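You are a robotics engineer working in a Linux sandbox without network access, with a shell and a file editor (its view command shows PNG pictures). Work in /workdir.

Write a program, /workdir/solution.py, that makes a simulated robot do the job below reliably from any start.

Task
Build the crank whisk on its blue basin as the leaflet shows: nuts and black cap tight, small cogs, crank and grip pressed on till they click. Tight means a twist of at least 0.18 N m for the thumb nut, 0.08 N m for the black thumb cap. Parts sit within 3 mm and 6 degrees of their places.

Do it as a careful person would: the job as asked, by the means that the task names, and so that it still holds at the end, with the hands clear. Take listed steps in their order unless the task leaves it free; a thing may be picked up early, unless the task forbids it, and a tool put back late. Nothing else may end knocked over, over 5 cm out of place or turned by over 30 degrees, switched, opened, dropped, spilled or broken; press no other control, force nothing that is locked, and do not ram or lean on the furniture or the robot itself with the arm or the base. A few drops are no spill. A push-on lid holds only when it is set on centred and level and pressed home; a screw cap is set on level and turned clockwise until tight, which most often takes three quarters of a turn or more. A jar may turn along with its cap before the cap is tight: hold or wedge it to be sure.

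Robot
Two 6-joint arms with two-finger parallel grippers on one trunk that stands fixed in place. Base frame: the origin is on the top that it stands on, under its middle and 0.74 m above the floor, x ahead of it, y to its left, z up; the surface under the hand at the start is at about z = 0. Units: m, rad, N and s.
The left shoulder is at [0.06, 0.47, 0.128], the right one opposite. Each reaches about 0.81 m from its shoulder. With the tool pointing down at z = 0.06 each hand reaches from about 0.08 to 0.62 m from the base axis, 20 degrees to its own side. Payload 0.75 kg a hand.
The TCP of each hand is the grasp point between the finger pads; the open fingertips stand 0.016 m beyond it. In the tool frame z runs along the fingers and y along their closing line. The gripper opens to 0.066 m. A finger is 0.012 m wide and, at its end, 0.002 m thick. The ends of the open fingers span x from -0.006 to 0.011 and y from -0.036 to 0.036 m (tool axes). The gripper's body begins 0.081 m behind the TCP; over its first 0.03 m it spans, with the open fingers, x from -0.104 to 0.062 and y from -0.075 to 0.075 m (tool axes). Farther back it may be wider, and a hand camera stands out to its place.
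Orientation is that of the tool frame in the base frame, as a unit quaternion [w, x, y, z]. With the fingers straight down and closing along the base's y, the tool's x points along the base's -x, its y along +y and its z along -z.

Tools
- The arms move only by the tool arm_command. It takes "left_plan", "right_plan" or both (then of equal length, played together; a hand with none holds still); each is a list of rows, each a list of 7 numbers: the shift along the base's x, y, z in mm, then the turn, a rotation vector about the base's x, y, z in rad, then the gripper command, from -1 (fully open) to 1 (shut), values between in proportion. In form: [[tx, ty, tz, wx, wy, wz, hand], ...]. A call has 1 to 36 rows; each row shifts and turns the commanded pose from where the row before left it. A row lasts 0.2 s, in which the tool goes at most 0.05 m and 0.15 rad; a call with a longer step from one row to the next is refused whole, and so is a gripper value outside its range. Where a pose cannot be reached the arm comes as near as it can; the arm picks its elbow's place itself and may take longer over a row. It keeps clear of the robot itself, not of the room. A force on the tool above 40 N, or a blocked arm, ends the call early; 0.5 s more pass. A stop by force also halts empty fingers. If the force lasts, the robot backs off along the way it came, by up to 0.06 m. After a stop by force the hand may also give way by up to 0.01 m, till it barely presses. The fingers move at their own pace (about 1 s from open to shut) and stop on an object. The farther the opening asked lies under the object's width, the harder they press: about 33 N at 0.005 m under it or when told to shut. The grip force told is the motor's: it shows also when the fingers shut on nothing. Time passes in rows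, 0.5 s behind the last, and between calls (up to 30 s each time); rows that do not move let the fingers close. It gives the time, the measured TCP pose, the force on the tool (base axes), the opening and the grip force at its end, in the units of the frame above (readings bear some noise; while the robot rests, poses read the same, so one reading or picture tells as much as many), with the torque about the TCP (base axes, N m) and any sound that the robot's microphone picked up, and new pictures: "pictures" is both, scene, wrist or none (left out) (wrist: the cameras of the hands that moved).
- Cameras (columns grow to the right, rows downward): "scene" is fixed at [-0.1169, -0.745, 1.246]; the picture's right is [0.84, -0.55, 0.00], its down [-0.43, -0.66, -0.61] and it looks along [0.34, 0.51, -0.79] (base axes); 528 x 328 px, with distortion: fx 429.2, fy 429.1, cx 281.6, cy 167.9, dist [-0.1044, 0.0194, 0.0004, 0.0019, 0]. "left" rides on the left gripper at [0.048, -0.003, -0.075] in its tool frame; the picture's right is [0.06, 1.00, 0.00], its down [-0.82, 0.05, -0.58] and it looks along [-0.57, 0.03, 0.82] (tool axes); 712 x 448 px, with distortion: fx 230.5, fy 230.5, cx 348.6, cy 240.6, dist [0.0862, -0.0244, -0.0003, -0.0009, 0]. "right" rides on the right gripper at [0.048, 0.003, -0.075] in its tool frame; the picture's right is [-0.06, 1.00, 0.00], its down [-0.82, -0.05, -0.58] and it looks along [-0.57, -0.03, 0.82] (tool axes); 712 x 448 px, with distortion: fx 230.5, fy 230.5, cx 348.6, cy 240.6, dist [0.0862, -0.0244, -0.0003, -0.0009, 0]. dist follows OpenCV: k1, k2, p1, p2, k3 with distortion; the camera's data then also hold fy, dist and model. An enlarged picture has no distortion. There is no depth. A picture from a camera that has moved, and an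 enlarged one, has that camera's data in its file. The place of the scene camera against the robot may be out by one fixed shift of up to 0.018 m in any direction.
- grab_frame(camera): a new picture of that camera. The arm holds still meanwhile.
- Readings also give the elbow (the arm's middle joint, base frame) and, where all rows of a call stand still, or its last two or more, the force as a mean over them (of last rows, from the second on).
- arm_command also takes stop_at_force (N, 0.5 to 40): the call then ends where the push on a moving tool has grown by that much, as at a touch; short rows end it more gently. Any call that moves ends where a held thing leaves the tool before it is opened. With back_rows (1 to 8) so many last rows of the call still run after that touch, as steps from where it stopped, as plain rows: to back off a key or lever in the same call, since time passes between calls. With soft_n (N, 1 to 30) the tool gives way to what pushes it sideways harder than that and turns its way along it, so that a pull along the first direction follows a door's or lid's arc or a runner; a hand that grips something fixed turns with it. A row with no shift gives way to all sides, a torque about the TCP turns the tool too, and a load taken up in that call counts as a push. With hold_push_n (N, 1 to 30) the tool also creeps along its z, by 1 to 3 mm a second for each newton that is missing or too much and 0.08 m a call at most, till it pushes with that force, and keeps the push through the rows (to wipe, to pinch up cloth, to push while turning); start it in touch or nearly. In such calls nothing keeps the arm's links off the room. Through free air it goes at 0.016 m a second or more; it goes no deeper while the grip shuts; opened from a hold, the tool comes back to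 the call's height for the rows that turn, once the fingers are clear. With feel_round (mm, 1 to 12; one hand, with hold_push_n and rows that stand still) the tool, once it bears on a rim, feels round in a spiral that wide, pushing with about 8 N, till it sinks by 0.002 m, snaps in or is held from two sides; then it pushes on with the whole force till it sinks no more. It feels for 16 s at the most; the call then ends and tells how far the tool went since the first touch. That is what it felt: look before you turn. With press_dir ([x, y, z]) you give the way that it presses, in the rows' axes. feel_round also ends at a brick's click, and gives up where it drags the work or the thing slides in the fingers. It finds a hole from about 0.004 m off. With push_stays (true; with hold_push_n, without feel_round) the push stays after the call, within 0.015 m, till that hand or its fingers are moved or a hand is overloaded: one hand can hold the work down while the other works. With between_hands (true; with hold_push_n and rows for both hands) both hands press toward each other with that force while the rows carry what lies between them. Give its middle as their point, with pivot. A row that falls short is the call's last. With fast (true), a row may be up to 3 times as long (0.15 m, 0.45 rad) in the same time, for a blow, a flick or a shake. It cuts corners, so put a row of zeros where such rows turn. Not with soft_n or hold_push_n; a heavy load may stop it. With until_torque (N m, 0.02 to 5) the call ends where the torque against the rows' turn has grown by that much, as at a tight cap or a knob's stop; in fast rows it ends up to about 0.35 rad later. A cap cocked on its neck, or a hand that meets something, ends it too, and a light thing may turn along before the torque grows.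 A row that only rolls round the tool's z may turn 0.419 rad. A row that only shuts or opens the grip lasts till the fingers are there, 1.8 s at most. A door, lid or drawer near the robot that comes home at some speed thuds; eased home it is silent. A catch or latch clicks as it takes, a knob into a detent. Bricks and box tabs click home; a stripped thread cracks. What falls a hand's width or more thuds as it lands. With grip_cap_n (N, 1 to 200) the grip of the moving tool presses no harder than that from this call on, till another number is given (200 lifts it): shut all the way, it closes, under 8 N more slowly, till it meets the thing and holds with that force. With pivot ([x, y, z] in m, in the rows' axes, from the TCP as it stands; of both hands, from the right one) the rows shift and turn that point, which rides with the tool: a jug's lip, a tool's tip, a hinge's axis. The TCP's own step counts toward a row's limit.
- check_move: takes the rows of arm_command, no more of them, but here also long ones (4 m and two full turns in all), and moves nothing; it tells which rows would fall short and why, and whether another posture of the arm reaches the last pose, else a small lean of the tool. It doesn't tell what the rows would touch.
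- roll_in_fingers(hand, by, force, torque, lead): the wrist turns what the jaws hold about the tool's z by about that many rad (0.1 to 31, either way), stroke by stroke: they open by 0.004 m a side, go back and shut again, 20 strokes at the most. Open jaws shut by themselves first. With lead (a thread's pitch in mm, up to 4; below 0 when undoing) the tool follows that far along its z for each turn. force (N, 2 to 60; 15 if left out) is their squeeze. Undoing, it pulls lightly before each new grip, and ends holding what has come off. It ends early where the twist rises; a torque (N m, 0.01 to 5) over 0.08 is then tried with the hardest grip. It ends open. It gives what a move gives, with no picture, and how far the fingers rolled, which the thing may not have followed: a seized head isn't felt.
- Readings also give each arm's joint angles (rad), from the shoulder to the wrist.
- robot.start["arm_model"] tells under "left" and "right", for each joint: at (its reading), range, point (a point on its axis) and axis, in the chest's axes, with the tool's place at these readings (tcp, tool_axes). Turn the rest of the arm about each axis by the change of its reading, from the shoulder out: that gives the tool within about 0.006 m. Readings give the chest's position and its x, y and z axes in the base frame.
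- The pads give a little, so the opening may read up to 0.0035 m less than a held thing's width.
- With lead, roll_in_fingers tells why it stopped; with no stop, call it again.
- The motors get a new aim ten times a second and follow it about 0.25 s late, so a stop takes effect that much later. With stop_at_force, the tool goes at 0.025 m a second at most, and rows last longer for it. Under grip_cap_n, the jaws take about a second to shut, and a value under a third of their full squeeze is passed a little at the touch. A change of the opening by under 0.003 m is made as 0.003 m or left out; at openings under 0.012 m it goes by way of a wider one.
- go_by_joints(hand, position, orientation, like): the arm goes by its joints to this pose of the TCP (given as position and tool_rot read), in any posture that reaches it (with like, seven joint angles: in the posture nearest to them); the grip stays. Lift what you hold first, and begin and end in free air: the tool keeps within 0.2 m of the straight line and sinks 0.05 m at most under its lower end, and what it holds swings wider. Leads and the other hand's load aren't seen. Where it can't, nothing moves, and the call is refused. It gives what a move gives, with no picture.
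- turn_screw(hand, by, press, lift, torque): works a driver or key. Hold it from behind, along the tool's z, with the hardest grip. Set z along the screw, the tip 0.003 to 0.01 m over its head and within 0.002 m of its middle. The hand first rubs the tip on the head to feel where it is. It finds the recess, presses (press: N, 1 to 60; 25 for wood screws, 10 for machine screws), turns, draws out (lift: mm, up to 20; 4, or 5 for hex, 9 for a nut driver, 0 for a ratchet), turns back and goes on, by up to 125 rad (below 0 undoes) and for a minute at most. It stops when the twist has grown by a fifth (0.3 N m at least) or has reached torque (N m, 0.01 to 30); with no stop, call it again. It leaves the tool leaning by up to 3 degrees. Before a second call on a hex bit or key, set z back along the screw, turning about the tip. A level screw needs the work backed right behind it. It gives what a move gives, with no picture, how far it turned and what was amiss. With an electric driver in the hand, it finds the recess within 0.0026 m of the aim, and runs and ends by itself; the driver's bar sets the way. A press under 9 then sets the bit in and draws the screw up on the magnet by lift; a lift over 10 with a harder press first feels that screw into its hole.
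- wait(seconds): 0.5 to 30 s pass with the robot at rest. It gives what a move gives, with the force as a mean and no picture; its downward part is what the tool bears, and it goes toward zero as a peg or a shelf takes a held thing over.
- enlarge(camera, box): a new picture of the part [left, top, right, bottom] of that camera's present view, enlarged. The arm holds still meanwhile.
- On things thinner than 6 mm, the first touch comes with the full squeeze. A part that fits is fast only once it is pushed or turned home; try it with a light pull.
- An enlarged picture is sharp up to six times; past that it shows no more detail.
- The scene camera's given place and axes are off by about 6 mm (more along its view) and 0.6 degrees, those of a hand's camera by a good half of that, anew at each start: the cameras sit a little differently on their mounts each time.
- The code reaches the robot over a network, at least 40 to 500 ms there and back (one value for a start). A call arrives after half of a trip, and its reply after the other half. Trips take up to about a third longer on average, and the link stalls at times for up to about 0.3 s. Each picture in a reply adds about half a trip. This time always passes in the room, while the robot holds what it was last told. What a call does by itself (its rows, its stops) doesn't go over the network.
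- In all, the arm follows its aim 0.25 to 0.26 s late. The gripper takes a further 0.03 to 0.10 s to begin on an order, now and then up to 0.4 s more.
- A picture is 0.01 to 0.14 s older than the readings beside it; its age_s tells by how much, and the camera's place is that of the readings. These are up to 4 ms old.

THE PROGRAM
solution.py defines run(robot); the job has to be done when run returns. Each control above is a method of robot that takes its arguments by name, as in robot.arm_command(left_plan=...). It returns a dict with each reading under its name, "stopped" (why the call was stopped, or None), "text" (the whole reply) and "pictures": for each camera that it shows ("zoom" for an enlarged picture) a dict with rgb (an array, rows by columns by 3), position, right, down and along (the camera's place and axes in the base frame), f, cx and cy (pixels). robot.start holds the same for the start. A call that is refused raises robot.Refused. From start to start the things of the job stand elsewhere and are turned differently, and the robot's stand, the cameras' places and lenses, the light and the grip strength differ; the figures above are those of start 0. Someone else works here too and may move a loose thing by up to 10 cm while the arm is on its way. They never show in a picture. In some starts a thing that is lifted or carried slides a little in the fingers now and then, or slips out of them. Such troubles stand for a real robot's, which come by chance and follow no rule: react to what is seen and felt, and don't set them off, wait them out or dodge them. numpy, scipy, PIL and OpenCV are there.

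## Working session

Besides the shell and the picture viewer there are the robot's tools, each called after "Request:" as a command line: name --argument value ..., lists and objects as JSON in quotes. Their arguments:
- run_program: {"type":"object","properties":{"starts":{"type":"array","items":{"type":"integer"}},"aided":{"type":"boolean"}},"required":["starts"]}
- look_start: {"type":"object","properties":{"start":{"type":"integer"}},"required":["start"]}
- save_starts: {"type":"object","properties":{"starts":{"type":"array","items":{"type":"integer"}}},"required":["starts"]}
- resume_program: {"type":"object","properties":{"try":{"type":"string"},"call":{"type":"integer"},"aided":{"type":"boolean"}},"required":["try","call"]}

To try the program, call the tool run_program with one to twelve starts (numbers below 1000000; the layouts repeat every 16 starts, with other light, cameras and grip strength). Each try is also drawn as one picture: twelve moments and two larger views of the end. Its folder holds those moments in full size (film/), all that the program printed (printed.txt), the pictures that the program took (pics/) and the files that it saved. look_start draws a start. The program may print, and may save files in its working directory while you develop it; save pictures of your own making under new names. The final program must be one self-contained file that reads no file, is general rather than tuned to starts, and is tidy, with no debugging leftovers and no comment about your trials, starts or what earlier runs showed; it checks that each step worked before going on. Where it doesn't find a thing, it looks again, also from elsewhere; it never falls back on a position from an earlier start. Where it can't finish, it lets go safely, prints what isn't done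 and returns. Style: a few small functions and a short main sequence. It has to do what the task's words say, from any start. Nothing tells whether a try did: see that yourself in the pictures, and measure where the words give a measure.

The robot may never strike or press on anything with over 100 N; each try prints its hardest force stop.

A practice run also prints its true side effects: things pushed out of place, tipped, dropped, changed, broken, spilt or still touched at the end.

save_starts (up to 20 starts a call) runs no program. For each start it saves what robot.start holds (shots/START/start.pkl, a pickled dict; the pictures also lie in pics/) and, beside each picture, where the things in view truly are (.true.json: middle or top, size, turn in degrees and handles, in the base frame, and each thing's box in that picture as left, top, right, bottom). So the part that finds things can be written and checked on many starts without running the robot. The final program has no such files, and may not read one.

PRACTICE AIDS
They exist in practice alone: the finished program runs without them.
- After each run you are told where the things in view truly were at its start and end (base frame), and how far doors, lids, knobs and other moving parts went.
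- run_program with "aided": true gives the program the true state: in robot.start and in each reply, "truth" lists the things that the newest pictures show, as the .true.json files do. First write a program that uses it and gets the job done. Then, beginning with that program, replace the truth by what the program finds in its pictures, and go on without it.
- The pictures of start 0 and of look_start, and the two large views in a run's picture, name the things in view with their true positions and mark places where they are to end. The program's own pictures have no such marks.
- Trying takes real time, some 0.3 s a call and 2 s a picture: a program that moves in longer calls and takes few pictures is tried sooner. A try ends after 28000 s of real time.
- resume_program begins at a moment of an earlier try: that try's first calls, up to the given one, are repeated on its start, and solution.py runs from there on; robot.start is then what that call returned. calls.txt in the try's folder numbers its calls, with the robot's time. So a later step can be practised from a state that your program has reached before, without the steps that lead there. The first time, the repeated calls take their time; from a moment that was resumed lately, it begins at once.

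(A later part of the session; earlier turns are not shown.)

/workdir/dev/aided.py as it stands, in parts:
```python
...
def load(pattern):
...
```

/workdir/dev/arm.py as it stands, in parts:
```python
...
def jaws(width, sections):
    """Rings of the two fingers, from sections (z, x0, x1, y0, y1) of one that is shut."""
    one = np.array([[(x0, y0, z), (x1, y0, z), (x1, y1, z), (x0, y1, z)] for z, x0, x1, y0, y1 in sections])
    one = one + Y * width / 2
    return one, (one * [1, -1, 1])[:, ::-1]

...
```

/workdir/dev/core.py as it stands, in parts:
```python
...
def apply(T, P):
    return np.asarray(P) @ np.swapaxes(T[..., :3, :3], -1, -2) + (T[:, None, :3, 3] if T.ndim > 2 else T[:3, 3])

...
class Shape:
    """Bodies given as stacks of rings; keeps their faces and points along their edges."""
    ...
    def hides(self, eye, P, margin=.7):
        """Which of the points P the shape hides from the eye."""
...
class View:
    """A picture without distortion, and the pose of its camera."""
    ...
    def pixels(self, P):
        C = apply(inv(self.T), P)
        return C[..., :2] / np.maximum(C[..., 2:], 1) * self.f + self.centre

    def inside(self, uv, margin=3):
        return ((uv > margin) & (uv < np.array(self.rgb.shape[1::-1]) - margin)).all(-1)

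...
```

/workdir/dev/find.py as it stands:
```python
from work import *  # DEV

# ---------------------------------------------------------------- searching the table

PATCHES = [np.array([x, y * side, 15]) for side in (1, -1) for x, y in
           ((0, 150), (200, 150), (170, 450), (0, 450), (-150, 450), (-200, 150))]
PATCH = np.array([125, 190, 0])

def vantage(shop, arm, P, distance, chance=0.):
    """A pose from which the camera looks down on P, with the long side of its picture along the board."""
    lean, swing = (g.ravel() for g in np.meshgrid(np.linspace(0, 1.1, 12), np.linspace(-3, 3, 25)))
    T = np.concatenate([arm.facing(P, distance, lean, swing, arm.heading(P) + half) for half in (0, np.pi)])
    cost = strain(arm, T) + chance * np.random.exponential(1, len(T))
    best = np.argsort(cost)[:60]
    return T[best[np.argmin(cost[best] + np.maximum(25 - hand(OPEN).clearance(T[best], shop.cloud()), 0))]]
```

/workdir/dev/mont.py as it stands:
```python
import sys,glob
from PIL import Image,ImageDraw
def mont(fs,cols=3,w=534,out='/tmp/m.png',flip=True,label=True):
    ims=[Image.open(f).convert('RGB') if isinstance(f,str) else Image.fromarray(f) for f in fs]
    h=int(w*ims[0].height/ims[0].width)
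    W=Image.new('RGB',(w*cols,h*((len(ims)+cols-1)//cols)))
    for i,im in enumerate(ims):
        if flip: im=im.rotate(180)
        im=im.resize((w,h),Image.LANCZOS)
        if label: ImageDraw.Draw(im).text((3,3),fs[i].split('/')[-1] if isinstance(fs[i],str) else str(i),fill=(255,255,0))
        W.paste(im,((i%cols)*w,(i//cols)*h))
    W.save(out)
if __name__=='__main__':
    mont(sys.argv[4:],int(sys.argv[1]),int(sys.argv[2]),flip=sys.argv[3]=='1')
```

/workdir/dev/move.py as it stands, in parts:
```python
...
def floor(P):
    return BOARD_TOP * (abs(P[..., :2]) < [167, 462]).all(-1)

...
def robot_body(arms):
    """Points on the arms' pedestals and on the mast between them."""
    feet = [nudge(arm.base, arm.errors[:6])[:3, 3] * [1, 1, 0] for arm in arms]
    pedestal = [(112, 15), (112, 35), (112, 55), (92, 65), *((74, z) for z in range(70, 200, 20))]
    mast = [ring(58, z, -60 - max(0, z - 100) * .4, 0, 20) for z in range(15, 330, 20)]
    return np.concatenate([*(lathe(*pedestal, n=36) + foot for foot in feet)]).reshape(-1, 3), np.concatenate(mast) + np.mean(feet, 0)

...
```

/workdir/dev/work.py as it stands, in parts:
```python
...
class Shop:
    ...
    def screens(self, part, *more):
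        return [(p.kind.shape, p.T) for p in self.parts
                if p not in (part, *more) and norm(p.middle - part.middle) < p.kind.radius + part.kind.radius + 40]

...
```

Request:
run_program --starts '[24,25,26,43,28,29,30,31]' --aided true

```text
start 24: the program ran to its end; ended at 172 s after 156 calls; force stops 0; side effects: none; picture: runs/030_start24/film.png
truly, at the start (base frame, m): eared whisking basin middle [0.345, 0.0, 0.072], turned -90.0 degrees; whisk bridge middle [0.335, 0.3, 0.061], turned -90.0 degrees; wire beater middle [0.493, 0.021, 0.068], turned 142.0 degrees; wire beater middle [0.445, 0.377, 0.068], turned -23.0 degrees; splash guard middle [0.464, -0.265, 0.027], turned 80.0 degrees; splash guard middle [0.367, -0.225, 0.027], turned -90.0 degrees; drive cog middle [0.293, -0.158, 0.038], turned -9.0 degrees; cog housing middle [0.462, -0.474, 0.024], turned -85.0 degrees; small cog middle [0.154, -0.219, 0.013], turned 90.0 degrees; thumb nut middle [0.183, 0.371, 0.02], turned -151.0 degrees; small cog middle [0.207, -0.263, 0.022], turned 162.0 degrees; thumb nut middle [0.216, 0.232, 0.02], turned -136.0 degrees; crank arm middle [0.372, -0.413, 0.027], turned -140.0 degrees; black thumb cap middle [0.185, 0.286, 0.021], turned -109.0 degrees; crank grip middle [0.291, -0.433, 0.024], turned -57.0 degrees; whisk board middle [0.345, 0.0, 0.016], turned -90.0 degrees
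truly, at the end (base frame, m): eared whisking basin middle [0.345, 0.0, 0.072], turned -90.0 degrees; whisk bridge middle [0.335, 0.3, 0.061], turned -90.0 degrees; wire beater middle [0.493, 0.021, 0.068], turned 142.0 degrees; wire beater middle [0.445, 0.377, 0.068], turned -23.0 degrees; splash guard middle [0.464, -0.265, 0.027], turned 80.0 degrees; splash guard middle [0.367, -0.225, 0.027], turned -90.0 degrees; drive cog middle [0.293, -0.158, 0.038], turned -9.0 degrees; cog housing middle [0.462, -0.474, 0.024], turned -85.0 degrees; small cog middle [0.154, -0.219, 0.013], turned 90.0 degrees; thumb nut middle [0.183, 0.371, 0.02], turned -151.0 degrees; small cog middle [0.207, -0.263, 0.022], turned 162.0 degrees; thumb nut middle [0.216, 0.232, 0.02], turned -136.0 degrees; crank arm middle [0.372, -0.413, 0.027], turned -140.0 degrees; black thumb cap middle [0.185, 0.286, 0.021], turned -109.0 degrees; crank grip middle [0.291, -0.433, 0.024], turned -57.0 degrees; whisk leaflet middle [0.625, -0.321, 0.133], turned -91.0 degrees

start 25: the program ran to its end; ended at 154 s after 162 calls; force stops 0; side effects: none; picture: runs/030_start25/film.png
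truly, at the start (base frame, m): eared whisking basin middle [0.347, -0.013, 0.072], turned -90.0 degrees; whisk bridge middle [0.336, 0.287, 0.061], turned -90.0 degrees; wire beater middle [0.479, 0.149, 0.068], turned -43.0 degrees; wire beater middle [0.478, 0.277, 0.068], turned 150.0 degrees; splash guard middle [0.459, -0.238, 0.027], turned -90.0 degrees; splash guard middle [0.375, -0.283, 0.027], turned 101.0 degrees; drive cog middle [0.279, -0.331, 0.038], turned -63.0 degrees; cog housing middle [0.334, -0.444, 0.026], turned 154.0 degrees; small cog middle [0.234, -0.044, 0.022], turned 178.0 degrees; thumb nut middle [0.167, -0.035, 0.013], turned 88.0 degrees; small cog middle [0.484, -0.396, 0.022], turned -121.0 degrees; thumb nut middle [0.233, 0.408, 0.02], turned -180.0 degrees; crank arm middle [0.21, -0.239, 0.027], turned 79.0 degrees; black thumb cap middle [0.187, 0.272, 0.021], turned -81.0 degrees; crank grip middle [0.231, -0.157, 0.024], turned -105.0 degrees; whisk board middle [0.347, -0.013, 0.016], turned -90.0 degrees
truly, at the end (base frame, m): eared whisking basin middle [0.347, -0.013, 0.072], turned -90.0 degrees; whisk bridge middle [0.336, 0.287, 0.061], turned -90.0 degrees; wire beater middle [0.479, 0.149, 0.068], turned -43.0 degrees; wire beater middle [0.478, 0.277, 0.068], turned 150.0 degrees; splash guard middle [0.459, -0.238, 0.027], turned -90.0 degrees; splash guard middle [0.375, -0.283, 0.027], turned 101.0 degrees; drive cog middle [0.279, -0.331, 0.038], turned -63.0 degrees; cog housing middle [0.334, -0.444, 0.026], turned 154.0 degrees; small cog middle [0.234, -0.044, 0.022], turned 178.0 degrees; thumb nut middle [0.167, -0.035, 0.013], turned 88.0 degrees; small cog middle [0.484, -0.396, 0.022],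 turned -121.0 degrees; thumb nut middle [0.233, 0.408, 0.02], turned -180.0 degrees; crank arm middle [0.21, -0.239, 0.027], turned 79.0 degrees; black thumb cap middle [0.187, 0.272, 0.021], turned -81.0 degrees; crank grip middle [0.231, -0.157, 0.024], turned -105.0 degrees

start 26: the program ran to its end; ended at 144 s after 158 calls; force stops 0; side effects: none; picture: runs/030_start26/film.png
truly, at the start (base frame, m): eared whisking basin middle [0.345, 0.0, 0.072], turned -90.0 degrees; whisk bridge middle [0.335, 0.3, 0.061], turned -90.0 degrees; wire beater middle [0.488, 0.139, 0.068], turned -26.0 degrees; wire beater middle [0.601, 0.281, 0.022], turned 70.0 degrees; splash guard middle [0.457, -0.225, 0.027], turned -90.0 degrees; splash guard middle [0.367, -0.225, 0.027], turned -90.0 degrees; drive cog middle [0.197, -0.171, 0.038], turned -103.0 degrees; cog housing middle [0.253, -0.241, 0.026], turned -173.0 degrees; small cog middle [0.431, -0.349, 0.022], turned -38.0 degrees; thumb nut middle [0.202, 0.286, 0.02], turned 52.0 degrees; small cog middle [0.22, -0.356, 0.022], turned -128.0 degrees; thumb nut middle [0.189, 0.032, 0.02], turned 76.0 degrees; crank arm middle [0.407, -0.447, 0.027], turned 11.0 degrees; black thumb cap middle [0.234, 0.397, 0.021], turned -172.0 degrees; crank grip middle [0.315, -0.375, 0.024], turned -173.0 degrees; whisk board middle [0.345, 0.0, 0.016], turned -90.0 degrees
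truly, at the end (base frame, m): eared whisking basin middle [0.345, 0.0, 0.072], turned -90.0 degrees; whisk bridge middle [0.335, 0.3, 0.061], turned -90.0 degrees; wire beater middle [0.488, 0.139, 0.068], turned -26.0 degrees; wire beater middle [0.601, 0.281, 0.022], turned 70.0 degrees; splash guard middle [0.457, -0.225, 0.027], turned -90.0 degrees; splash guard middle [0.367, -0.225, 0.027], turned -90.0 degrees; drive cog middle [0.197, -0.171, 0.038], turned -103.0 degrees; cog housing middle [0.253, -0.241, 0.026], turned -173.0 degrees; small cog middle [0.431, -0.349, 0.022], turned -38.0 degrees; thumb nut middle [0.202, 0.286, 0.02], turned 52.0 degrees; small cog middle [0.22, -0.356, 0.022], turned -128.0 degrees; thumb nut middle [0.189, 0.032, 0.02], turned 76.0 degrees; crank arm middle [0.407, -0.447, 0.027], turned 11.0 degrees; black thumb cap middle [0.234, 0.397, 0.021], turned -172.0 degrees; crank grip middle [0.315, -0.375, 0.024], turned -173.0 degrees

start 43: the program ran to its end; ended at 144 s after 158 calls; force stops 0; side effects: none; picture: runs/030_start43/film.png
truly, at the start (base frame, m): eared whisking basin middle [0.345, 0.0, 0.072], turned -90.0 degrees; whisk bridge middle [0.335, 0.3, 0.061], turned -90.0 degrees; wire beater middle [0.508, 0.133, 0.068], turned 120.0 degrees; wire beater middle [0.419, 0.278, 0.068], turned -122.0 degrees; splash guard middle [0.457, -0.225, 0.027], turned -90.0 degrees; splash guard middle [0.367, -0.225, 0.027], turned -90.0 degrees; drive cog middle [0.239, -0.16, 0.038], turned 132.0 degrees; cog housing middle [0.303, -0.39, 0.026], turned 68.0 degrees; small cog middle [0.239, -0.015, 0.022], turned -180.0 degrees; thumb nut middle [0.223, 0.077, 0.02], turned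 79.0 degrees; small cog middle [0.191, -0.024, 0.022], turned 15.0 degrees; thumb nut middle [0.193, 0.188, 0.02], turned 57.0 degrees; crank arm middle [0.183, -0.24, 0.027], turned -97.0 degrees; black thumb cap middle [0.314, 0.158, 0.021], turned -67.0 degrees; crank grip middle [0.397, -0.415, 0.025], turned 21.0 degrees; whisk board middle [0.345, 0.0, 0.016], turned -90.0 degrees
truly, at the end (base frame, m): eared whisking basin middle [0.345, 0.0, 0.072], turned -90.0 degrees; whisk bridge middle [0.335, 0.3, 0.061], turned -90.0 degrees; wire beater middle [0.508, 0.133, 0.068], turned 120.0 degrees; wire beater middle [0.419, 0.278, 0.068], turned -122.0 degrees; splash guard middle [0.457, -0.225, 0.027], turned -90.0 degrees; splash guard middle [0.367, -0.225, 0.027], turned -90.0 degrees; drive cog middle [0.239, -0.16, 0.038], turned 132.0 degrees; cog housing middle [0.303, -0.39, 0.026], turned 68.0 degrees; small cog middle [0.239, -0.015, 0.022], turned -180.0 degrees; thumb nut middle [0.223, 0.077, 0.02], turned 79.0 degrees; small cog middle [0.191, -0.024, 0.022], turned 15.0 degrees; thumb nut middle [0.193, 0.188, 0.02], turned 57.0 degrees; crank arm middle [0.183, -0.24, 0.027], turned -97.0 degrees; black thumb cap middle [0.314, 0.158, 0.021], turned -67.0 degrees; crank grip middle [0.397, -0.415, 0.025], turned 21.0 degrees

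start 28: the program ran to its end; ended at 162 s after 162 calls; force stops 0; side effects: none; picture: runs/030_start28/film.png
truly, at the start (base frame, m): eared whisking basin middle [0.345, -0.05, 0.072], turned -90.0 degrees; whisk bridge middle [0.335, 0.25, 0.061], turned -90.0 degrees; wire beater middle [0.44, 0.15, 0.068], turned -90.0 degrees; wire beater middle [0.26, 0.144, 0.068], turned -97.0 degrees; splash guard middle [0.457, -0.275, 0.027], turned -90.0 degrees; splash guard middle [0.367, -0.275, 0.027], turned -90.0 degrees; drive cog middle [0.301, -0.352, 0.038], turned -5.0 degrees; cog housing middle [0.311, -0.497, 0.026], turned 158.0 degrees; small cog middle [0.217, -0.093, 0.022], turned -50.0 degrees; thumb nut middle [0.154, -0.003, 0.013], turned -80.0 degrees; small cog middle [0.218, -0.292, 0.022], turned -55.0 degrees; thumb nut middle [0.452, 0.263, 0.02], turned -16.0 degrees; crank arm middle [0.322, -0.408, 0.027], turned -177.0 degrees; black thumb cap middle [0.256, 0.356, 0.021], turned 65.0 degrees; crank grip middle [0.169, -0.206, 0.019], turned 167.0 degrees; whisk leaflet middle [0.63, -0.336, 0.133], turned -89.0 degrees
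truly, at the end (base frame, m): eared whisking basin middle [0.345, -0.05, 0.072], turned -90.0 degrees; whisk bridge middle [0.335, 0.25, 0.061], turned -90.0 degrees; wire beater middle [0.44, 0.15, 0.068], turned -90.0 degrees; wire beater middle [0.26, 0.144, 0.068], turned -97.0 degrees; splash guard middle [0.457, -0.275, 0.027], turned -90.0 degrees; splash guard middle [0.367, -0.275, 0.027], turned -90.0 degrees; drive cog middle [0.301, -0.352, 0.038], turned -5.0 degrees; cog housing middle [0.311, -0.497, 0.026], turned 158.0 degrees; small cog middle [0.217, -0.093, 0.022], turned -50.0 degrees; thumb nut middle [0.154, -0.003, 0.013], turned -80.0 degrees; small cog middle [0.218, -0.292, 0.022], turned -55.0 degrees; thumb nut middle [0.452, 0.263, 0.02], turned -16.0 degrees; crank arm middle [0.322, -0.408, 0.027], turned -177.0 degrees; black thumb cap middle [0.256, 0.356, 0.021], turned 65.0 degrees; crank grip middle [0.169, -0.206, 0.019], turned 167.0 degrees; whisk leaflet middle [0.63, -0.336, 0.133], turned -89.0 degrees

start 29: the program ran to its end; ended at 148 s after 156 calls; force stops 0; side effects: none; picture: runs/030_start29/film.png
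truly, at the start (base frame, m): eared whisking basin middle [0.345, -0.05, 0.072], turned -90.0 degrees; whisk bridge middle [0.335, 0.25, 0.061], turned -90.0 degrees; wire beater middle [0.48, 0.033, 0.068], turned -112.0 degrees; wire beater middle [0.458, 0.205, 0.068], turned -79.0 degrees; splash guard middle [0.457, -0.275, 0.027], turned -90.0 degrees; splash guard middle [0.367, -0.275, 0.027], turned -90.0 degrees; drive cog middle [0.199, -0.289, 0.038], turned -93.0 degrees; cog housing middle [0.448, -0.402, 0.026], turned 169.0 degrees; small cog middle [0.254, -0.524, 0.01], turned 171.0 degrees; thumb nut middle [0.196, 0.151, 0.02], turned 33.0 degrees; small cog middle [0.184, -0.1, 0.022], turned -22.0 degrees; thumb nut middle [0.202, 0.242, 0.02], turned -172.0 degrees; crank arm middle [0.347, -0.488, 0.027], turned 6.0 degrees; black thumb cap middle [0.216, -0.05, 0.021], turned -88.0 degrees; crank grip middle [0.516, -0.562, 0.012], turned -96.0 degrees; whisk board middle [0.345, -0.05, 0.016], turned -90.0 degrees
truly, at the end (base frame, m): eared whisking basin middle [0.345, -0.05, 0.072], turned -90.0 degrees; whisk bridge middle [0.335, 0.25, 0.061], turned -90.0 degrees; wire beater middle [0.48, 0.033, 0.068], turned -112.0 degrees; wire beater middle [0.458, 0.205, 0.068], turned -79.0 degrees; splash guard middle [0.457, -0.275, 0.027], turned -90.0 degrees; splash guard middle [0.367, -0.275, 0.027], turned -90.0 degrees; drive cog middle [0.199, -0.289, 0.038], turned -93.0 degrees; cog housing middle [0.448, -0.402, 0.026], turned 169.0 degrees; small cog middle [0.254, -0.524, 0.01], turned 171.0 degrees; thumb nut middle [0.196, 0.151, 0.02], turned 33.0 degrees; small cog middle [0.184, -0.1, 0.022], turned -22.0 degrees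; crank arm middle [0.347, -0.488, 0.027], turned 6.0 degrees; black thumb cap middle [0.216, -0.05, 0.021], turned -88.0 degrees; crank grip middle [0.516, -0.562, 0.012], turned -96.0 degrees

start 30: the program ran to its end; ended at 179 s after 158 calls; force stops 0; side effects: none; picture: runs/030_start30/film.png
truly, at the start (base frame, m): eared whisking basin middle [0.344, -0.004, 0.072], turned -90.0 degrees; whisk bridge middle [0.333, 0.296, 0.061], turned -90.0 degrees; wire beater middle [0.611, 0.027, 0.022], turned 92.0 degrees; wire beater middle [0.422, 0.273, 0.068], turned 87.0 degrees; splash guard middle [0.456, -0.229, 0.027], turned -90.0 degrees; splash guard middle [0.366, -0.229, 0.027], turned -90.0 degrees; drive cog middle [0.183, -0.098, 0.038], turned 104.0 degrees; cog housing middle [0.444, -0.417, 0.026], turned -76.0 degrees; small cog middle [0.151, 0.149, 0.012], turned -73.0 degrees; thumb nut middle [0.163, 0.337, 0.013], turned 77.0 degrees; small cog middle [0.216, -0.482, 0.013], turned 0.0 degrees; thumb nut middle [0.186, 0.213, 0.02], turned -126.0 degrees; crank arm middle [0.218, -0.341, 0.027], turned -137.0 degrees; black thumb cap middle [0.265, 0.137, 0.021], turned 172.0 degrees; crank grip middle [0.339, -0.362, 0.024], turned 142.0 degrees; whisk board middle [0.344, -0.004, 0.016], turned -90.0 degrees
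truly, at the end (base frame, m): eared whisking basin middle [0.344, -0.004, 0.072], turned -90.0 degrees; whisk bridge middle [0.333, 0.296, 0.061], turned -90.0 degrees; wire beater middle [0.611, 0.027, 0.022], turned 92.0 degrees; wire beater middle [0.422, 0.273, 0.068], turned 87.0 degrees; splash guard middle [0.456, -0.229, 0.027], turned -90.0 degrees; splash guard middle [0.366, -0.229, 0.027], turned -90.0 degrees; drive cog middle [0.183, -0.098, 0.038], turned 104.0 degrees; cog housing middle [0.444, -0.417, 0.026], turned -76.0 degrees; small cog middle [0.151, 0.149, 0.012], turned -73.0 degrees; thumb nut middle [0.163, 0.337, 0.013], turned 77.0 degrees; small cog middle [0.216, -0.482, 0.013], turned 0.0 degrees; thumb nut middle [0.186, 0.213, 0.02], turned -126.0 degrees; crank arm middle [0.218, -0.341, 0.027], turned -137.0 degrees; black thumb cap middle [0.265, 0.137, 0.021], turned 172.0 degrees; crank grip middle [0.339, -0.362, 0.024], turned 142.0 degrees

start 31: the program ran to its end; ended at 173 s after 156 calls; force stops 0; side effects: none; picture: runs/030_start31/film.png
truly, at the start (base frame, m): eared whisking basin middle [0.34, -0.004, 0.072], turned -91.0 degrees; whisk bridge middle [0.334, 0.297, 0.061], turned -91.0 degrees; wire beater middle [0.5, 0.142, 0.068], turned -58.0 degrees; wire beater middle [0.468, 0.267, 0.068], turned 88.0 degrees; splash guard middle [0.45, -0.23, 0.027], turned -91.0 degrees; splash guard middle [0.36, -0.229, 0.027], turned -91.0 degrees; drive cog middle [0.28, -0.353, 0.038], turned -134.0 degrees; cog housing middle [0.418, -0.378, 0.026], turned 34.0 degrees; small cog middle [0.184, -0.249, 0.022], turned 179.0 degrees; thumb nut middle [0.429, 0.361, 0.02], turned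 44.0 degrees; small cog middle [0.164, -0.081, 0.016], turned -50.0 degrees; thumb nut middle [0.198, 0.08, 0.02], turned 173.0 degrees; crank arm middle [0.282, -0.185, 0.027], turned -52.0 degrees; black thumb cap middle [0.247, 0.409, 0.021], turned -49.0 degrees; crank grip middle [0.382, -0.54, 0.012], turned 118.0 degrees; whisk board middle [0.34, -0.004, 0.016], turned -91.0 degrees
truly, at the end (base frame, m): eared whisking basin middle [0.34, -0.004, 0.072], turned -91.0 degrees; whisk bridge middle [0.334, 0.297, 0.061], turned -91.0 degrees; wire beater middle [0.5, 0.142, 0.068], turned -58.0 degrees; wire beater middle [0.468, 0.267, 0.068], turned 88.0 degrees; splash guard middle [0.45, -0.23, 0.027], turned -91.0 degrees; splash guard middle [0.36, -0.229, 0.027], turned -91.0 degrees; drive cog middle [0.28, -0.353, 0.038], turned -134.0 degrees; cog housing middle [0.418, -0.378, 0.026], turned 34.0 degrees; small cog middle [0.184, -0.249, 0.022], turned 179.0 degrees; thumb nut middle [0.429, 0.361, 0.02], turned 44.0 degrees; small cog middle [0.164, -0.081, 0.016], turned -50.0 degrees; thumb nut middle [0.198, 0.08, 0.02], turned 173.0 degrees; crank arm middle [0.282, -0.185, 0.027], turned -52.0 degrees; black thumb cap middle [0.247, 0.409, 0.021], turned -49.0 degrees; crank grip middle [0.382, -0.54, 0.012], turned 118.0 degrees
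```

```bash
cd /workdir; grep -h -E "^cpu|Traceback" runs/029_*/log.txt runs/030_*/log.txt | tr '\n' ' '
```

```text
cpu 2.839 cpu 2.774 cpu 2.788 cpu 2.771 cpu 2.755 cpu 2.895 cpu 2.808 cpu 2.826 cpu 2.812 cpu 2.933 cpu 2.737 cpu 2.842 cpu 2.948 cpu 2.85 cpu 2.751 cpu 2.784 
```

```bash
cd /workdir && cat > dev/sv.py <<'EOF'
import sys; sys.path.insert(0,'/workdir/dev')
from aided import *
from find import *
import glob
from mont import mont
STATE['quiet']=True
RUNS={int(d.split('start')[1]):d for d in glob.glob('/workdir/runs/029_*')+glob.glob('/workdir/runs/030_*')}
def unpack(d):
    v=View(cv2.imdecode(d['png'],1),d['f'],d['centre'],d['T'],[(Shape(*jaws(d['width'],FINGER_HULL),spacing=20),d['tool'])]); v.q=d['q']; return v
def survey(st):
    S=pickle.load(open(RUNS[st]+'/survey.pkl','rb')); shop=load(RUNS[st]+'/ck/*.pkl')
    Ri=inv(S['room']); things={}
    for tr in [S['truth']]+[d['truth'] for d in S['data']]:
        for t in tr:
            if t['name'] in NAMES:
                c=apply(Ri,np.array(t['centre'])*1000)
                if not any(k[0]==t['name'] and norm(c-things[k][1])<25 for k in things): things[(t['name'],len(things))]=([x for x in STEPS if KNAME[x.name]==t['name']][0],c,t)
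    return shop,S['data'],list(things.values())
EOF
cat > /tmp/t2.py <<'EOF'
from sv import *
st=int(sys.argv[1]); shop,data,things=survey(st)
mont([cv2.imdecode(d['png'],1) for d in data if d['tag']=='patch'],3,530,flip=True)
EOF
cd dev && OMP_NUM_THREADS=1 PYTHONPATH=. python /tmp/t2.py 30
```

```text
Traceback (most recent call last):
  File "/tmp/t2.py", line 1, in <module>
    from sv import *
  File "/workdir/dev/sv.py", line 2, in <module>
    from aided import *
  File "/workdir/dev/aided.py", line 1, in <module>
    from act import *
  File "/workdir/dev/act.py", line 1, in <module>
    from work import *  # DEV
    ^^^^^^^^^^^^^^^^^^
  File "/workdir/dev/work.py", line 1, in <module>
    from see import *  # DEV
    ^^^^^^^^^^^^^^^^^
  File "/workdir/dev/see.py", line 1, in <module>
    from move import *  # DEV
    ^^^^^^^^^^^^^^^^^^
  File "/workdir/dev/move.py", line 1, in <module>
    from parts import *  # DEV
    ^^^^^^^^^^^^^^^^^^^
  File "/workdir/dev/parts.py", line 1, in <module>
    from arm import *  # DEV
    ^^^^^^^^^^^^^^^^^
  File "/workdir/dev/arm.py", line 1, in <module>
    from core import *  # DEV
    ^^^^^^^^^^^^^^^^^^
  File "/workdir/dev/core.py", line 2, in <module>
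    import cv2
ModuleNotFoundError: No module named 'cv2'
```

```bash
cd /workdir && echo $PYTHONPATH; cat > dev/py <<'EOF'
#!/bin/bash
OMP_NUM_THREADS=1 OPENBLAS_NUM_THREADS=1 PYTHONPATH=/workdir/dev:$PYTHONPATH python "$@"
EOF
chmod +x dev/py; dev/py /tmp/t2.py 30
```

```text
(no output)
```

View /tmp/m.png

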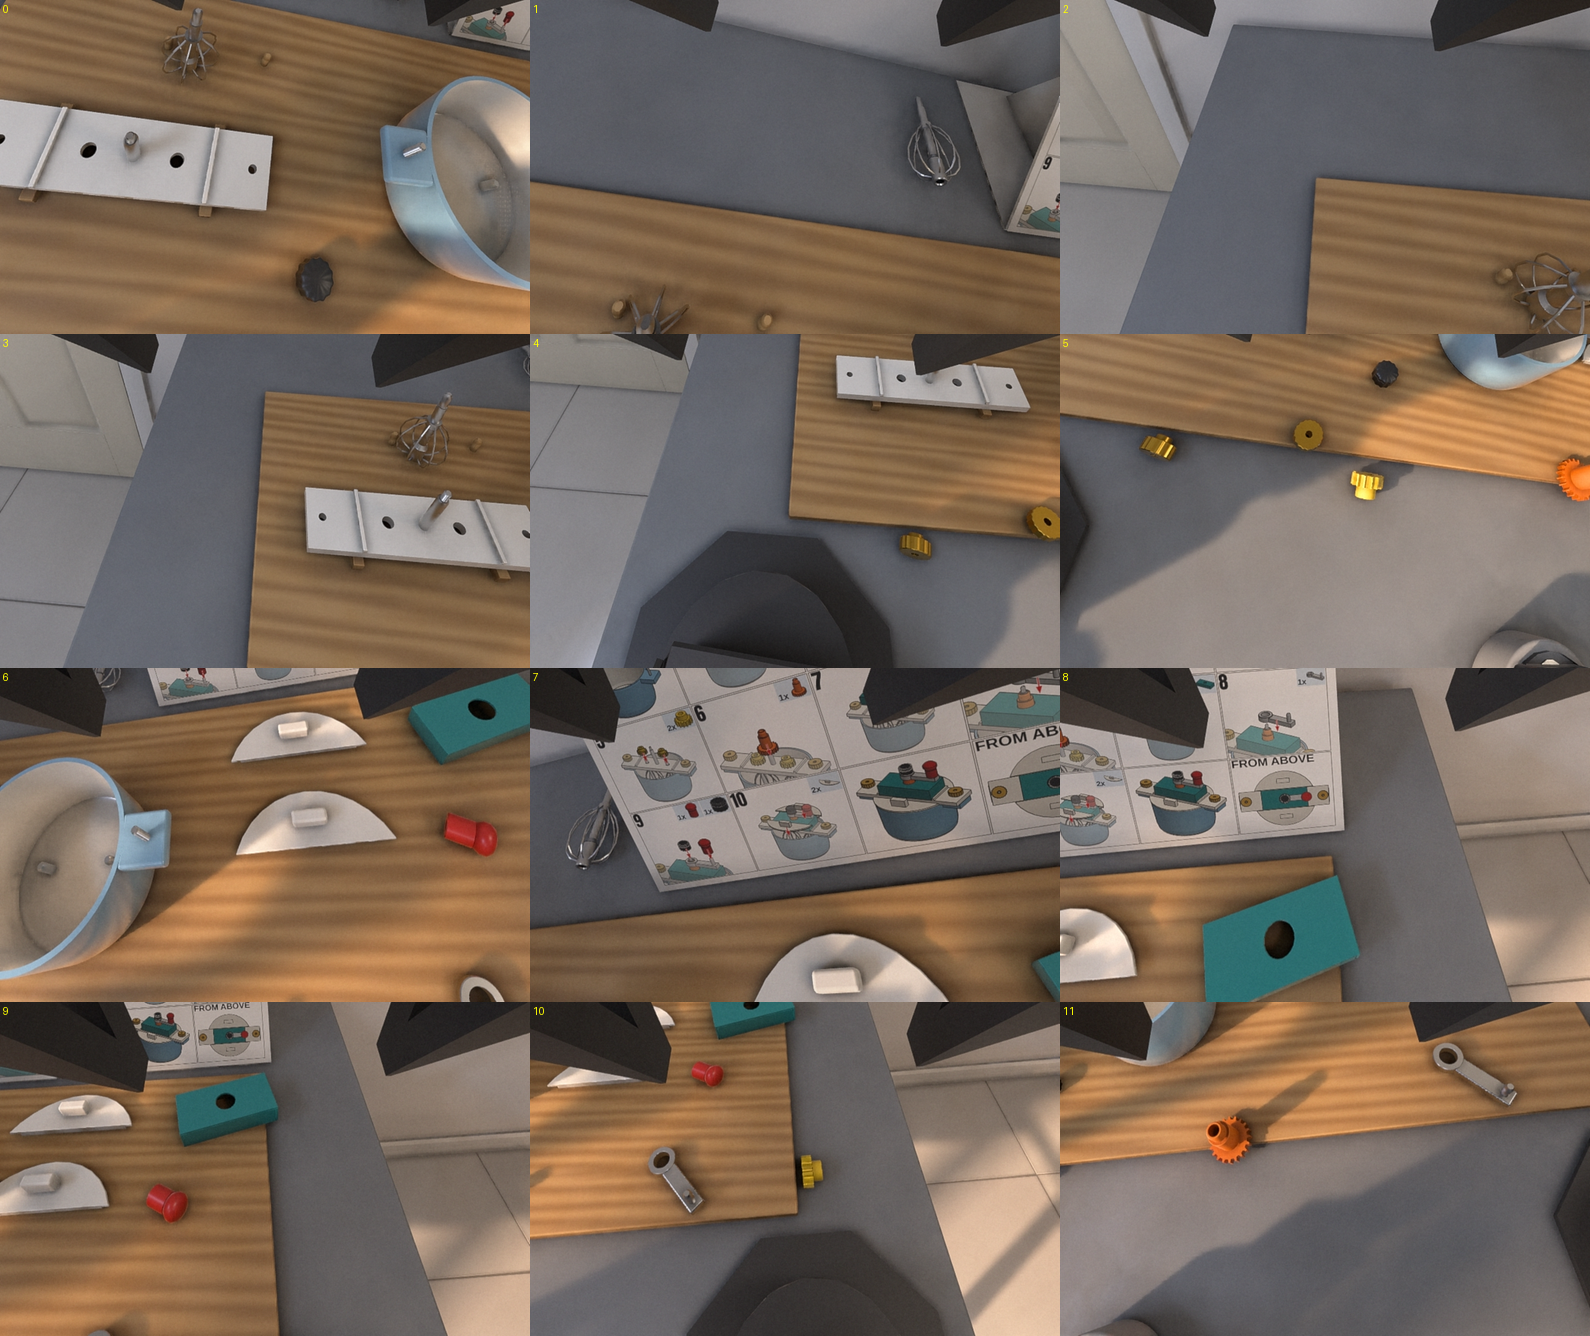

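```bash
cd /workdir && cat >> dev/find.py <<'EOF'

def silhouette(view, bodies):
    """Mask of the pixels that these convex bodies cover."""
    mask = np.zeros(view.rgb.shape[:2], np.uint8)
    for body in bodies:
        P = body.reshape(-1, 3)
        P = P[apply(inv(view.T), P)[:, 2] > 20]
        if len(P):
            cv2.fillConvexPoly(mask, cv2.convexHull(np.int32(view.pixels(P))), 1)
    return mask

def ground(view, uv, z):
    """Where the rays through these pixels meet the height z."""
    rays = np.concatenate([(uv - view.centre) / view.f, np.ones_like(uv[..., :1])], -1) @ view.T[:3, :3].T
    return view.T[:3, 3] + rays * (z - view.T[2, 3]) / np.minimum(rays[..., 2:], -.01)

def detail(view):
    fine, coarse = (cv2.GaussianBlur(view.levels[0], None, s) for s in (1, 2.2))
    return norm(fine - coarse, axis=2)
EOF
cat > /tmp/t2.py <<'EOF'
from sv import *
ims=[]
for st,ks in ((30,(0,1,5)),(19,(0,5,6)),(26,(1,6,11)),(24,(0,5,10))):
    shop,data,things=survey(st)
    for d in data:
        if d['tag']=='patch' and d['k'] in ks:
            v=unpack(d); D=detail(v); print(st,d['k'],np.percentile(D,[25,50,75,90]).round(4)*100, v.rgb.mean())
            im=v.rgb.copy()//2; im[D>.03]=(0,160,0); im[D>.05]=(255,255,255); ims.append(im)
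mont(ims,3,530)
EOF
dev/py /tmp/t2.py
```

```text
30 0 [0.42 0.71 1.35 3.53] 108.28067157144883
30 1 [0.39 0.59 0.91 1.85] 91.5348423045803
30 5 [0.33 0.53 1.03 2.28] 119.46308379837008
19 0 [0.41 0.7  1.36 3.47] 116.60166996154584
19 5 [0.4  0.63 1.09 2.38] 102.60016954030179
19 6 [0.32 0.58 1.26 3.66] 106.0577250319061
26 1 [0.34 0.52 0.89 2.74] 106.59468085550078
26 6 [0.63 1.04 1.94 4.76] 101.82729932517537
26 11 [0.54 0.82 1.27 2.32] 96.50094571373756
24 0 [0.42 0.72 1.35 3.2 ] 107.38665094300276
24 5 [0.45 0.68 1.09 1.95] 81.64675454401375
24 10 [0.23 0.4  0.96 2.61] 88.37816558644678
```

View /tmp/m.png

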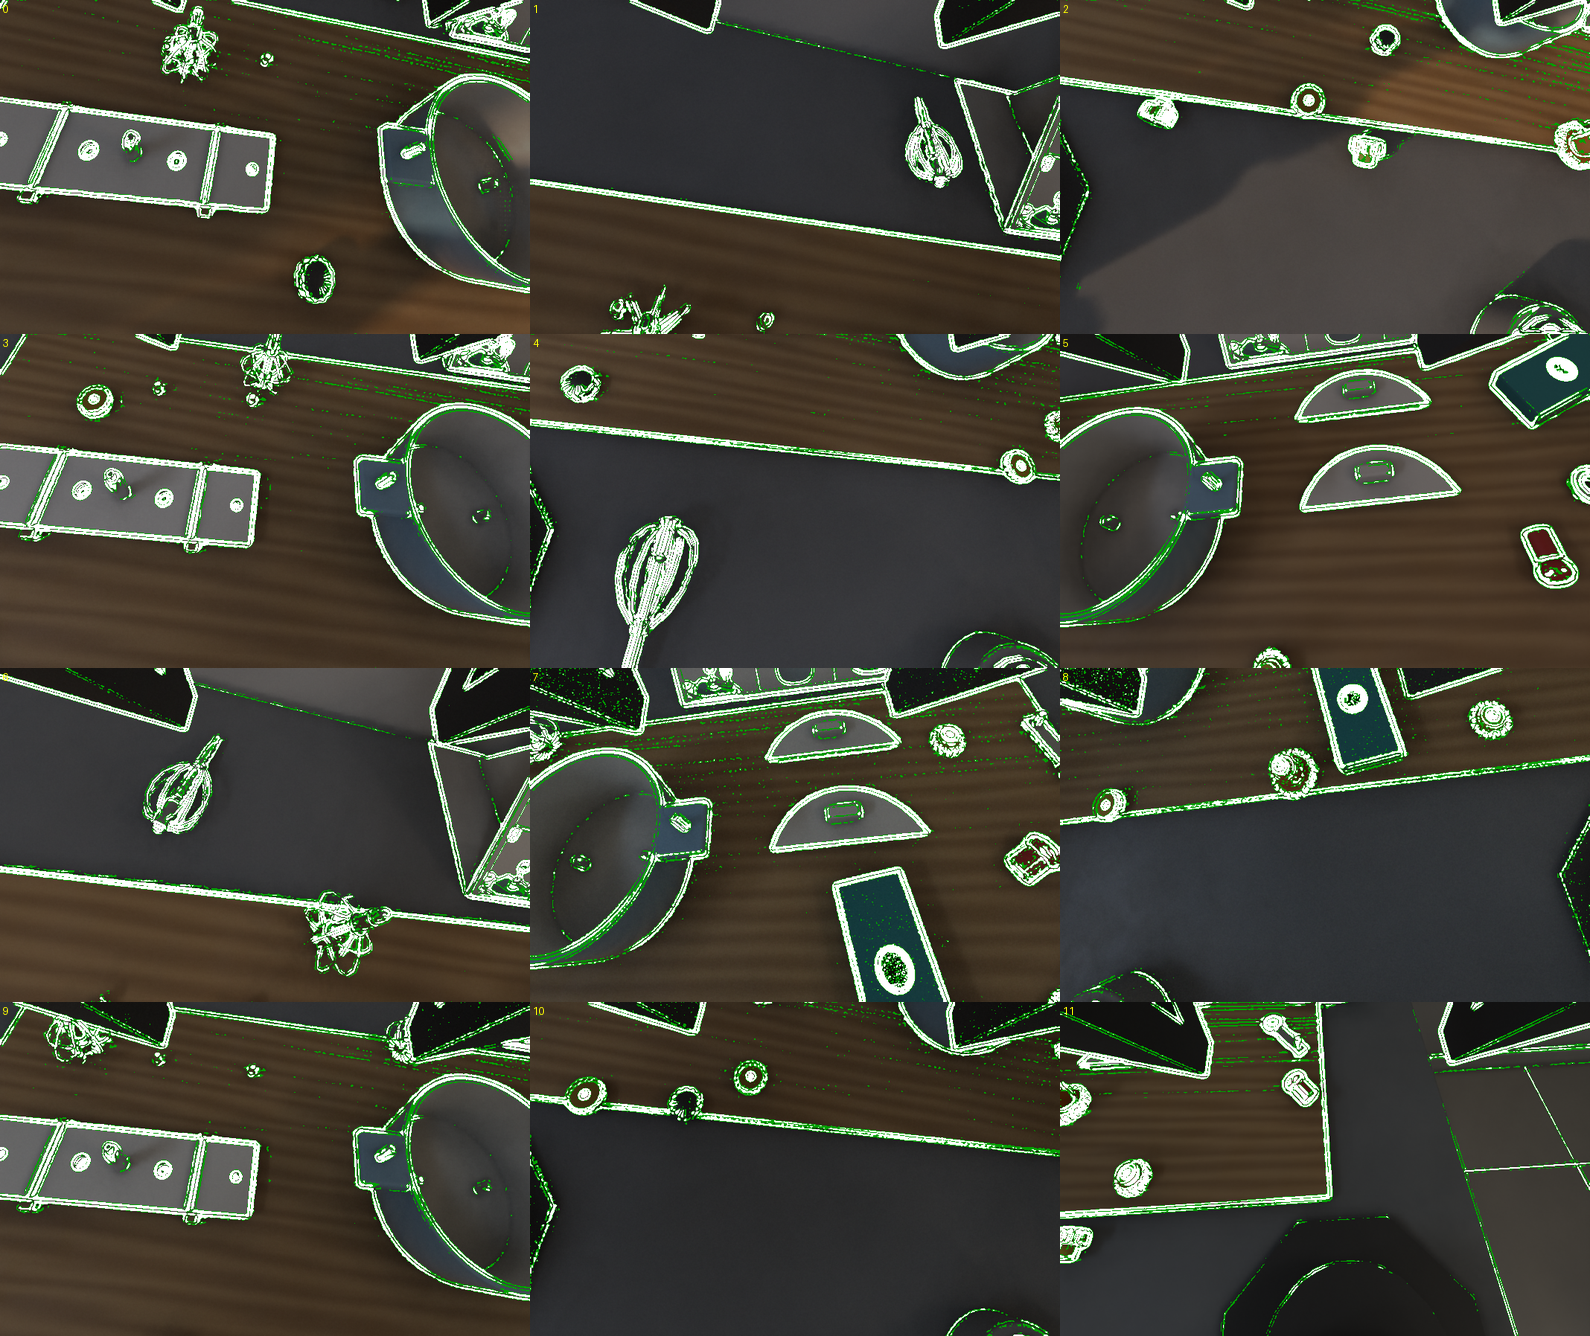

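```bash
cd /workdir && cat > /tmp/t3.py <<'EOF'
from sv import *
C={}
for st in sorted(RUNS):
    shop,data,things=survey(st)
    Ri=inv(pickle.load(open(RUNS[st]+'/survey.pkl','rb'))['room'])
    for d in data:
        if d['tag']=='zoom':
            v=unpack(d); t=d['t']; c=apply(Ri,np.array(t['centre'])*1000)
            if v.screens[0][0].hides(apply(inv(d['tool']),v.T[:3,3]),apply(inv(d['tool']),c[None]))[0]: continue
            name=NAMES[t['name']]; r={'bridge':25,'housing':25,'guard':18,'beater':20,'crank':10,'drive':14}.get(name,11)
            u=v.pixels(c); rr=r*v.f/apply(inv(v.T),c)[2]
            yy,xx=np.mgrid[:448,:712]; m=np.hypot(xx-u[0],yy-u[1])<rr
            if m.sum()>50: C.setdefault(name,[]).append(np.median(v.levels[0][m],0))
            m=np.hypot(xx-u[0],yy-u[1])>rr*2
            if abs(c[0])<120 and abs(c[1])<400 and name in('nut','cap','cog','grip'): C.setdefault('wood',[]).append(np.median(v.levels[0][m],0))
for k,a in C.items():
    a=np.array(a); print(k.ljust(8),len(a),'min',a.min(0),'med',np.median(a,0),'max',a.max(0))
import matplotlib; matplotlib.use('agg'); import matplotlib.pyplot as plt
fig,ax=plt.subplots(1,2,figsize=(12,5))
for k,a in C.items():
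    a=np.array(a); ax[0].scatter(a[:,1],a[:,2],label=k,s=10); ax[1].scatter(a[:,0],a[:,2],s=10)
ax[0].legend(); plt.savefig('/tmp/m.png',dpi=80)
EOF
dev/py /tmp/t3.py
```

```text
Traceback (most recent call last):
  File "/tmp/t3.py", line 13, in <module>
    if m.sum()>50: C.setdefault(name,[]).append(np.median(v.levels[0][m],0))
                                                          ~~~~~~~~~~~^^^
IndexError: boolean index did not match indexed array along axis 0; size of axis is 449 but size of corresponding boolean axis is 448
```

```bash
cd /workdir && sed -i 's/np.mgrid\[:448,:712\]/np.indices(v.rgb.shape[:2])/' /tmp/t3.py && dev/py /tmp/t3.py
```

```text
bridge   32 min [ 5.1  -0.05 -0.06] med [5.32 0.03 0.03] max [5.58 0.1  0.11]
nut      48 min [4.24 0.16 0.67] med [4.46 0.27 0.87] max [4.72 0.35 0.98]
wood     70 min [ 4.56  0.   -0.  ] med [4.77 0.23 0.35] max [5.12 0.31 0.48]
cap      27 min [ 3.92 -0.06 -0.1 ] med [4.11 0.03 0.01] max [4.82 0.16 0.3 ]
beater   59 min [ 4.24 -0.01 -0.04] med [4.53 0.18 0.27] max [4.92 0.29 0.43]
cog      52 min [4.32 0.12 0.78] med [4.64 0.2  0.98] max [5.16 0.27 1.31]
guard    61 min [ 4.89 -0.02 -0.01] med [5.18 0.04 0.03] max [5.4  0.09 0.13]
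drive    30 min [4.19 0.56 0.76] med [4.4  0.64 0.99] max [4.68 0.73 1.3 ]
housing  30 min [ 4.43 -0.85 -0.37] med [ 4.6  -0.75 -0.31] max [ 4.71 -0.6  -0.24]
grip     28 min [4.23 0.96 0.44] med [4.42 1.06 0.48] max [4.68 1.2  0.61]
crank    26 min [ 4.74 -0.02 -0.05] med [4.93 0.04 0.05] max [5.3  0.26 0.37]Traceback (most recent call last):
  File "/tmp/t3.py", line 18, in <module>
    import matplotlib; matplotlib.use('agg'); import matplotlib.pyplot as plt
    ^^^^^^^^^^^^^^^^^
ModuleNotFoundError: No module named 'matplotlib'
```

```bash
cd /workdir && cat > /tmp/t2.py <<'EOF'
from sv import *
ims=[]
for st in (16,18,19,29,30,31):
    shop,data,things=survey(st)
    xs,ys=np.meshgrid(np.arange(420,-420,-2.),np.arange(680,-680,-2.),indexing='ij'); P=np.stack([xs,ys,0*xs],-1); P[...,2]=floor(P)
    out=np.zeros(xs.shape+(3,),np.uint8); best=np.full(xs.shape,1e9)
    for d in data:
        if d['tag']=='patch':
            v=unpack(d); uv=np.float32(v.pixels(P.reshape(-1,3)).reshape(xs.shape+(2,)))
            im=cv2.remap(v.rgb,uv,None,cv2.INTER_LINEAR); dist=(abs(P-PATCHES[d['k']])[...,:2]/PATCH[:2]).max(-1); m=v.inside(uv)&(dist<best); out[m]=im[m]; best[m]=dist[m]
    out[((xs%100==0)&(ys%10==0))|((ys%100==0)&(xs%10==0))]=(255,0,0)
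    for Q in robot_body(shop.arms)+(LEAFLET,):
        Q=Q[Q[:,2]<20]; u=np.int32(np.c_[(420-Q[:,0])/2,(680-Q[:,1])/2]); u=u[((u>=0)&(u<xs.shape)).all(1)]; out[u[:,0],u[:,1]]=(0,255,0)
    ims.append(out)
mont(ims,2,780,flip=False)
EOF
dev/py /tmp/t2.py
```

```text
(no output)
```

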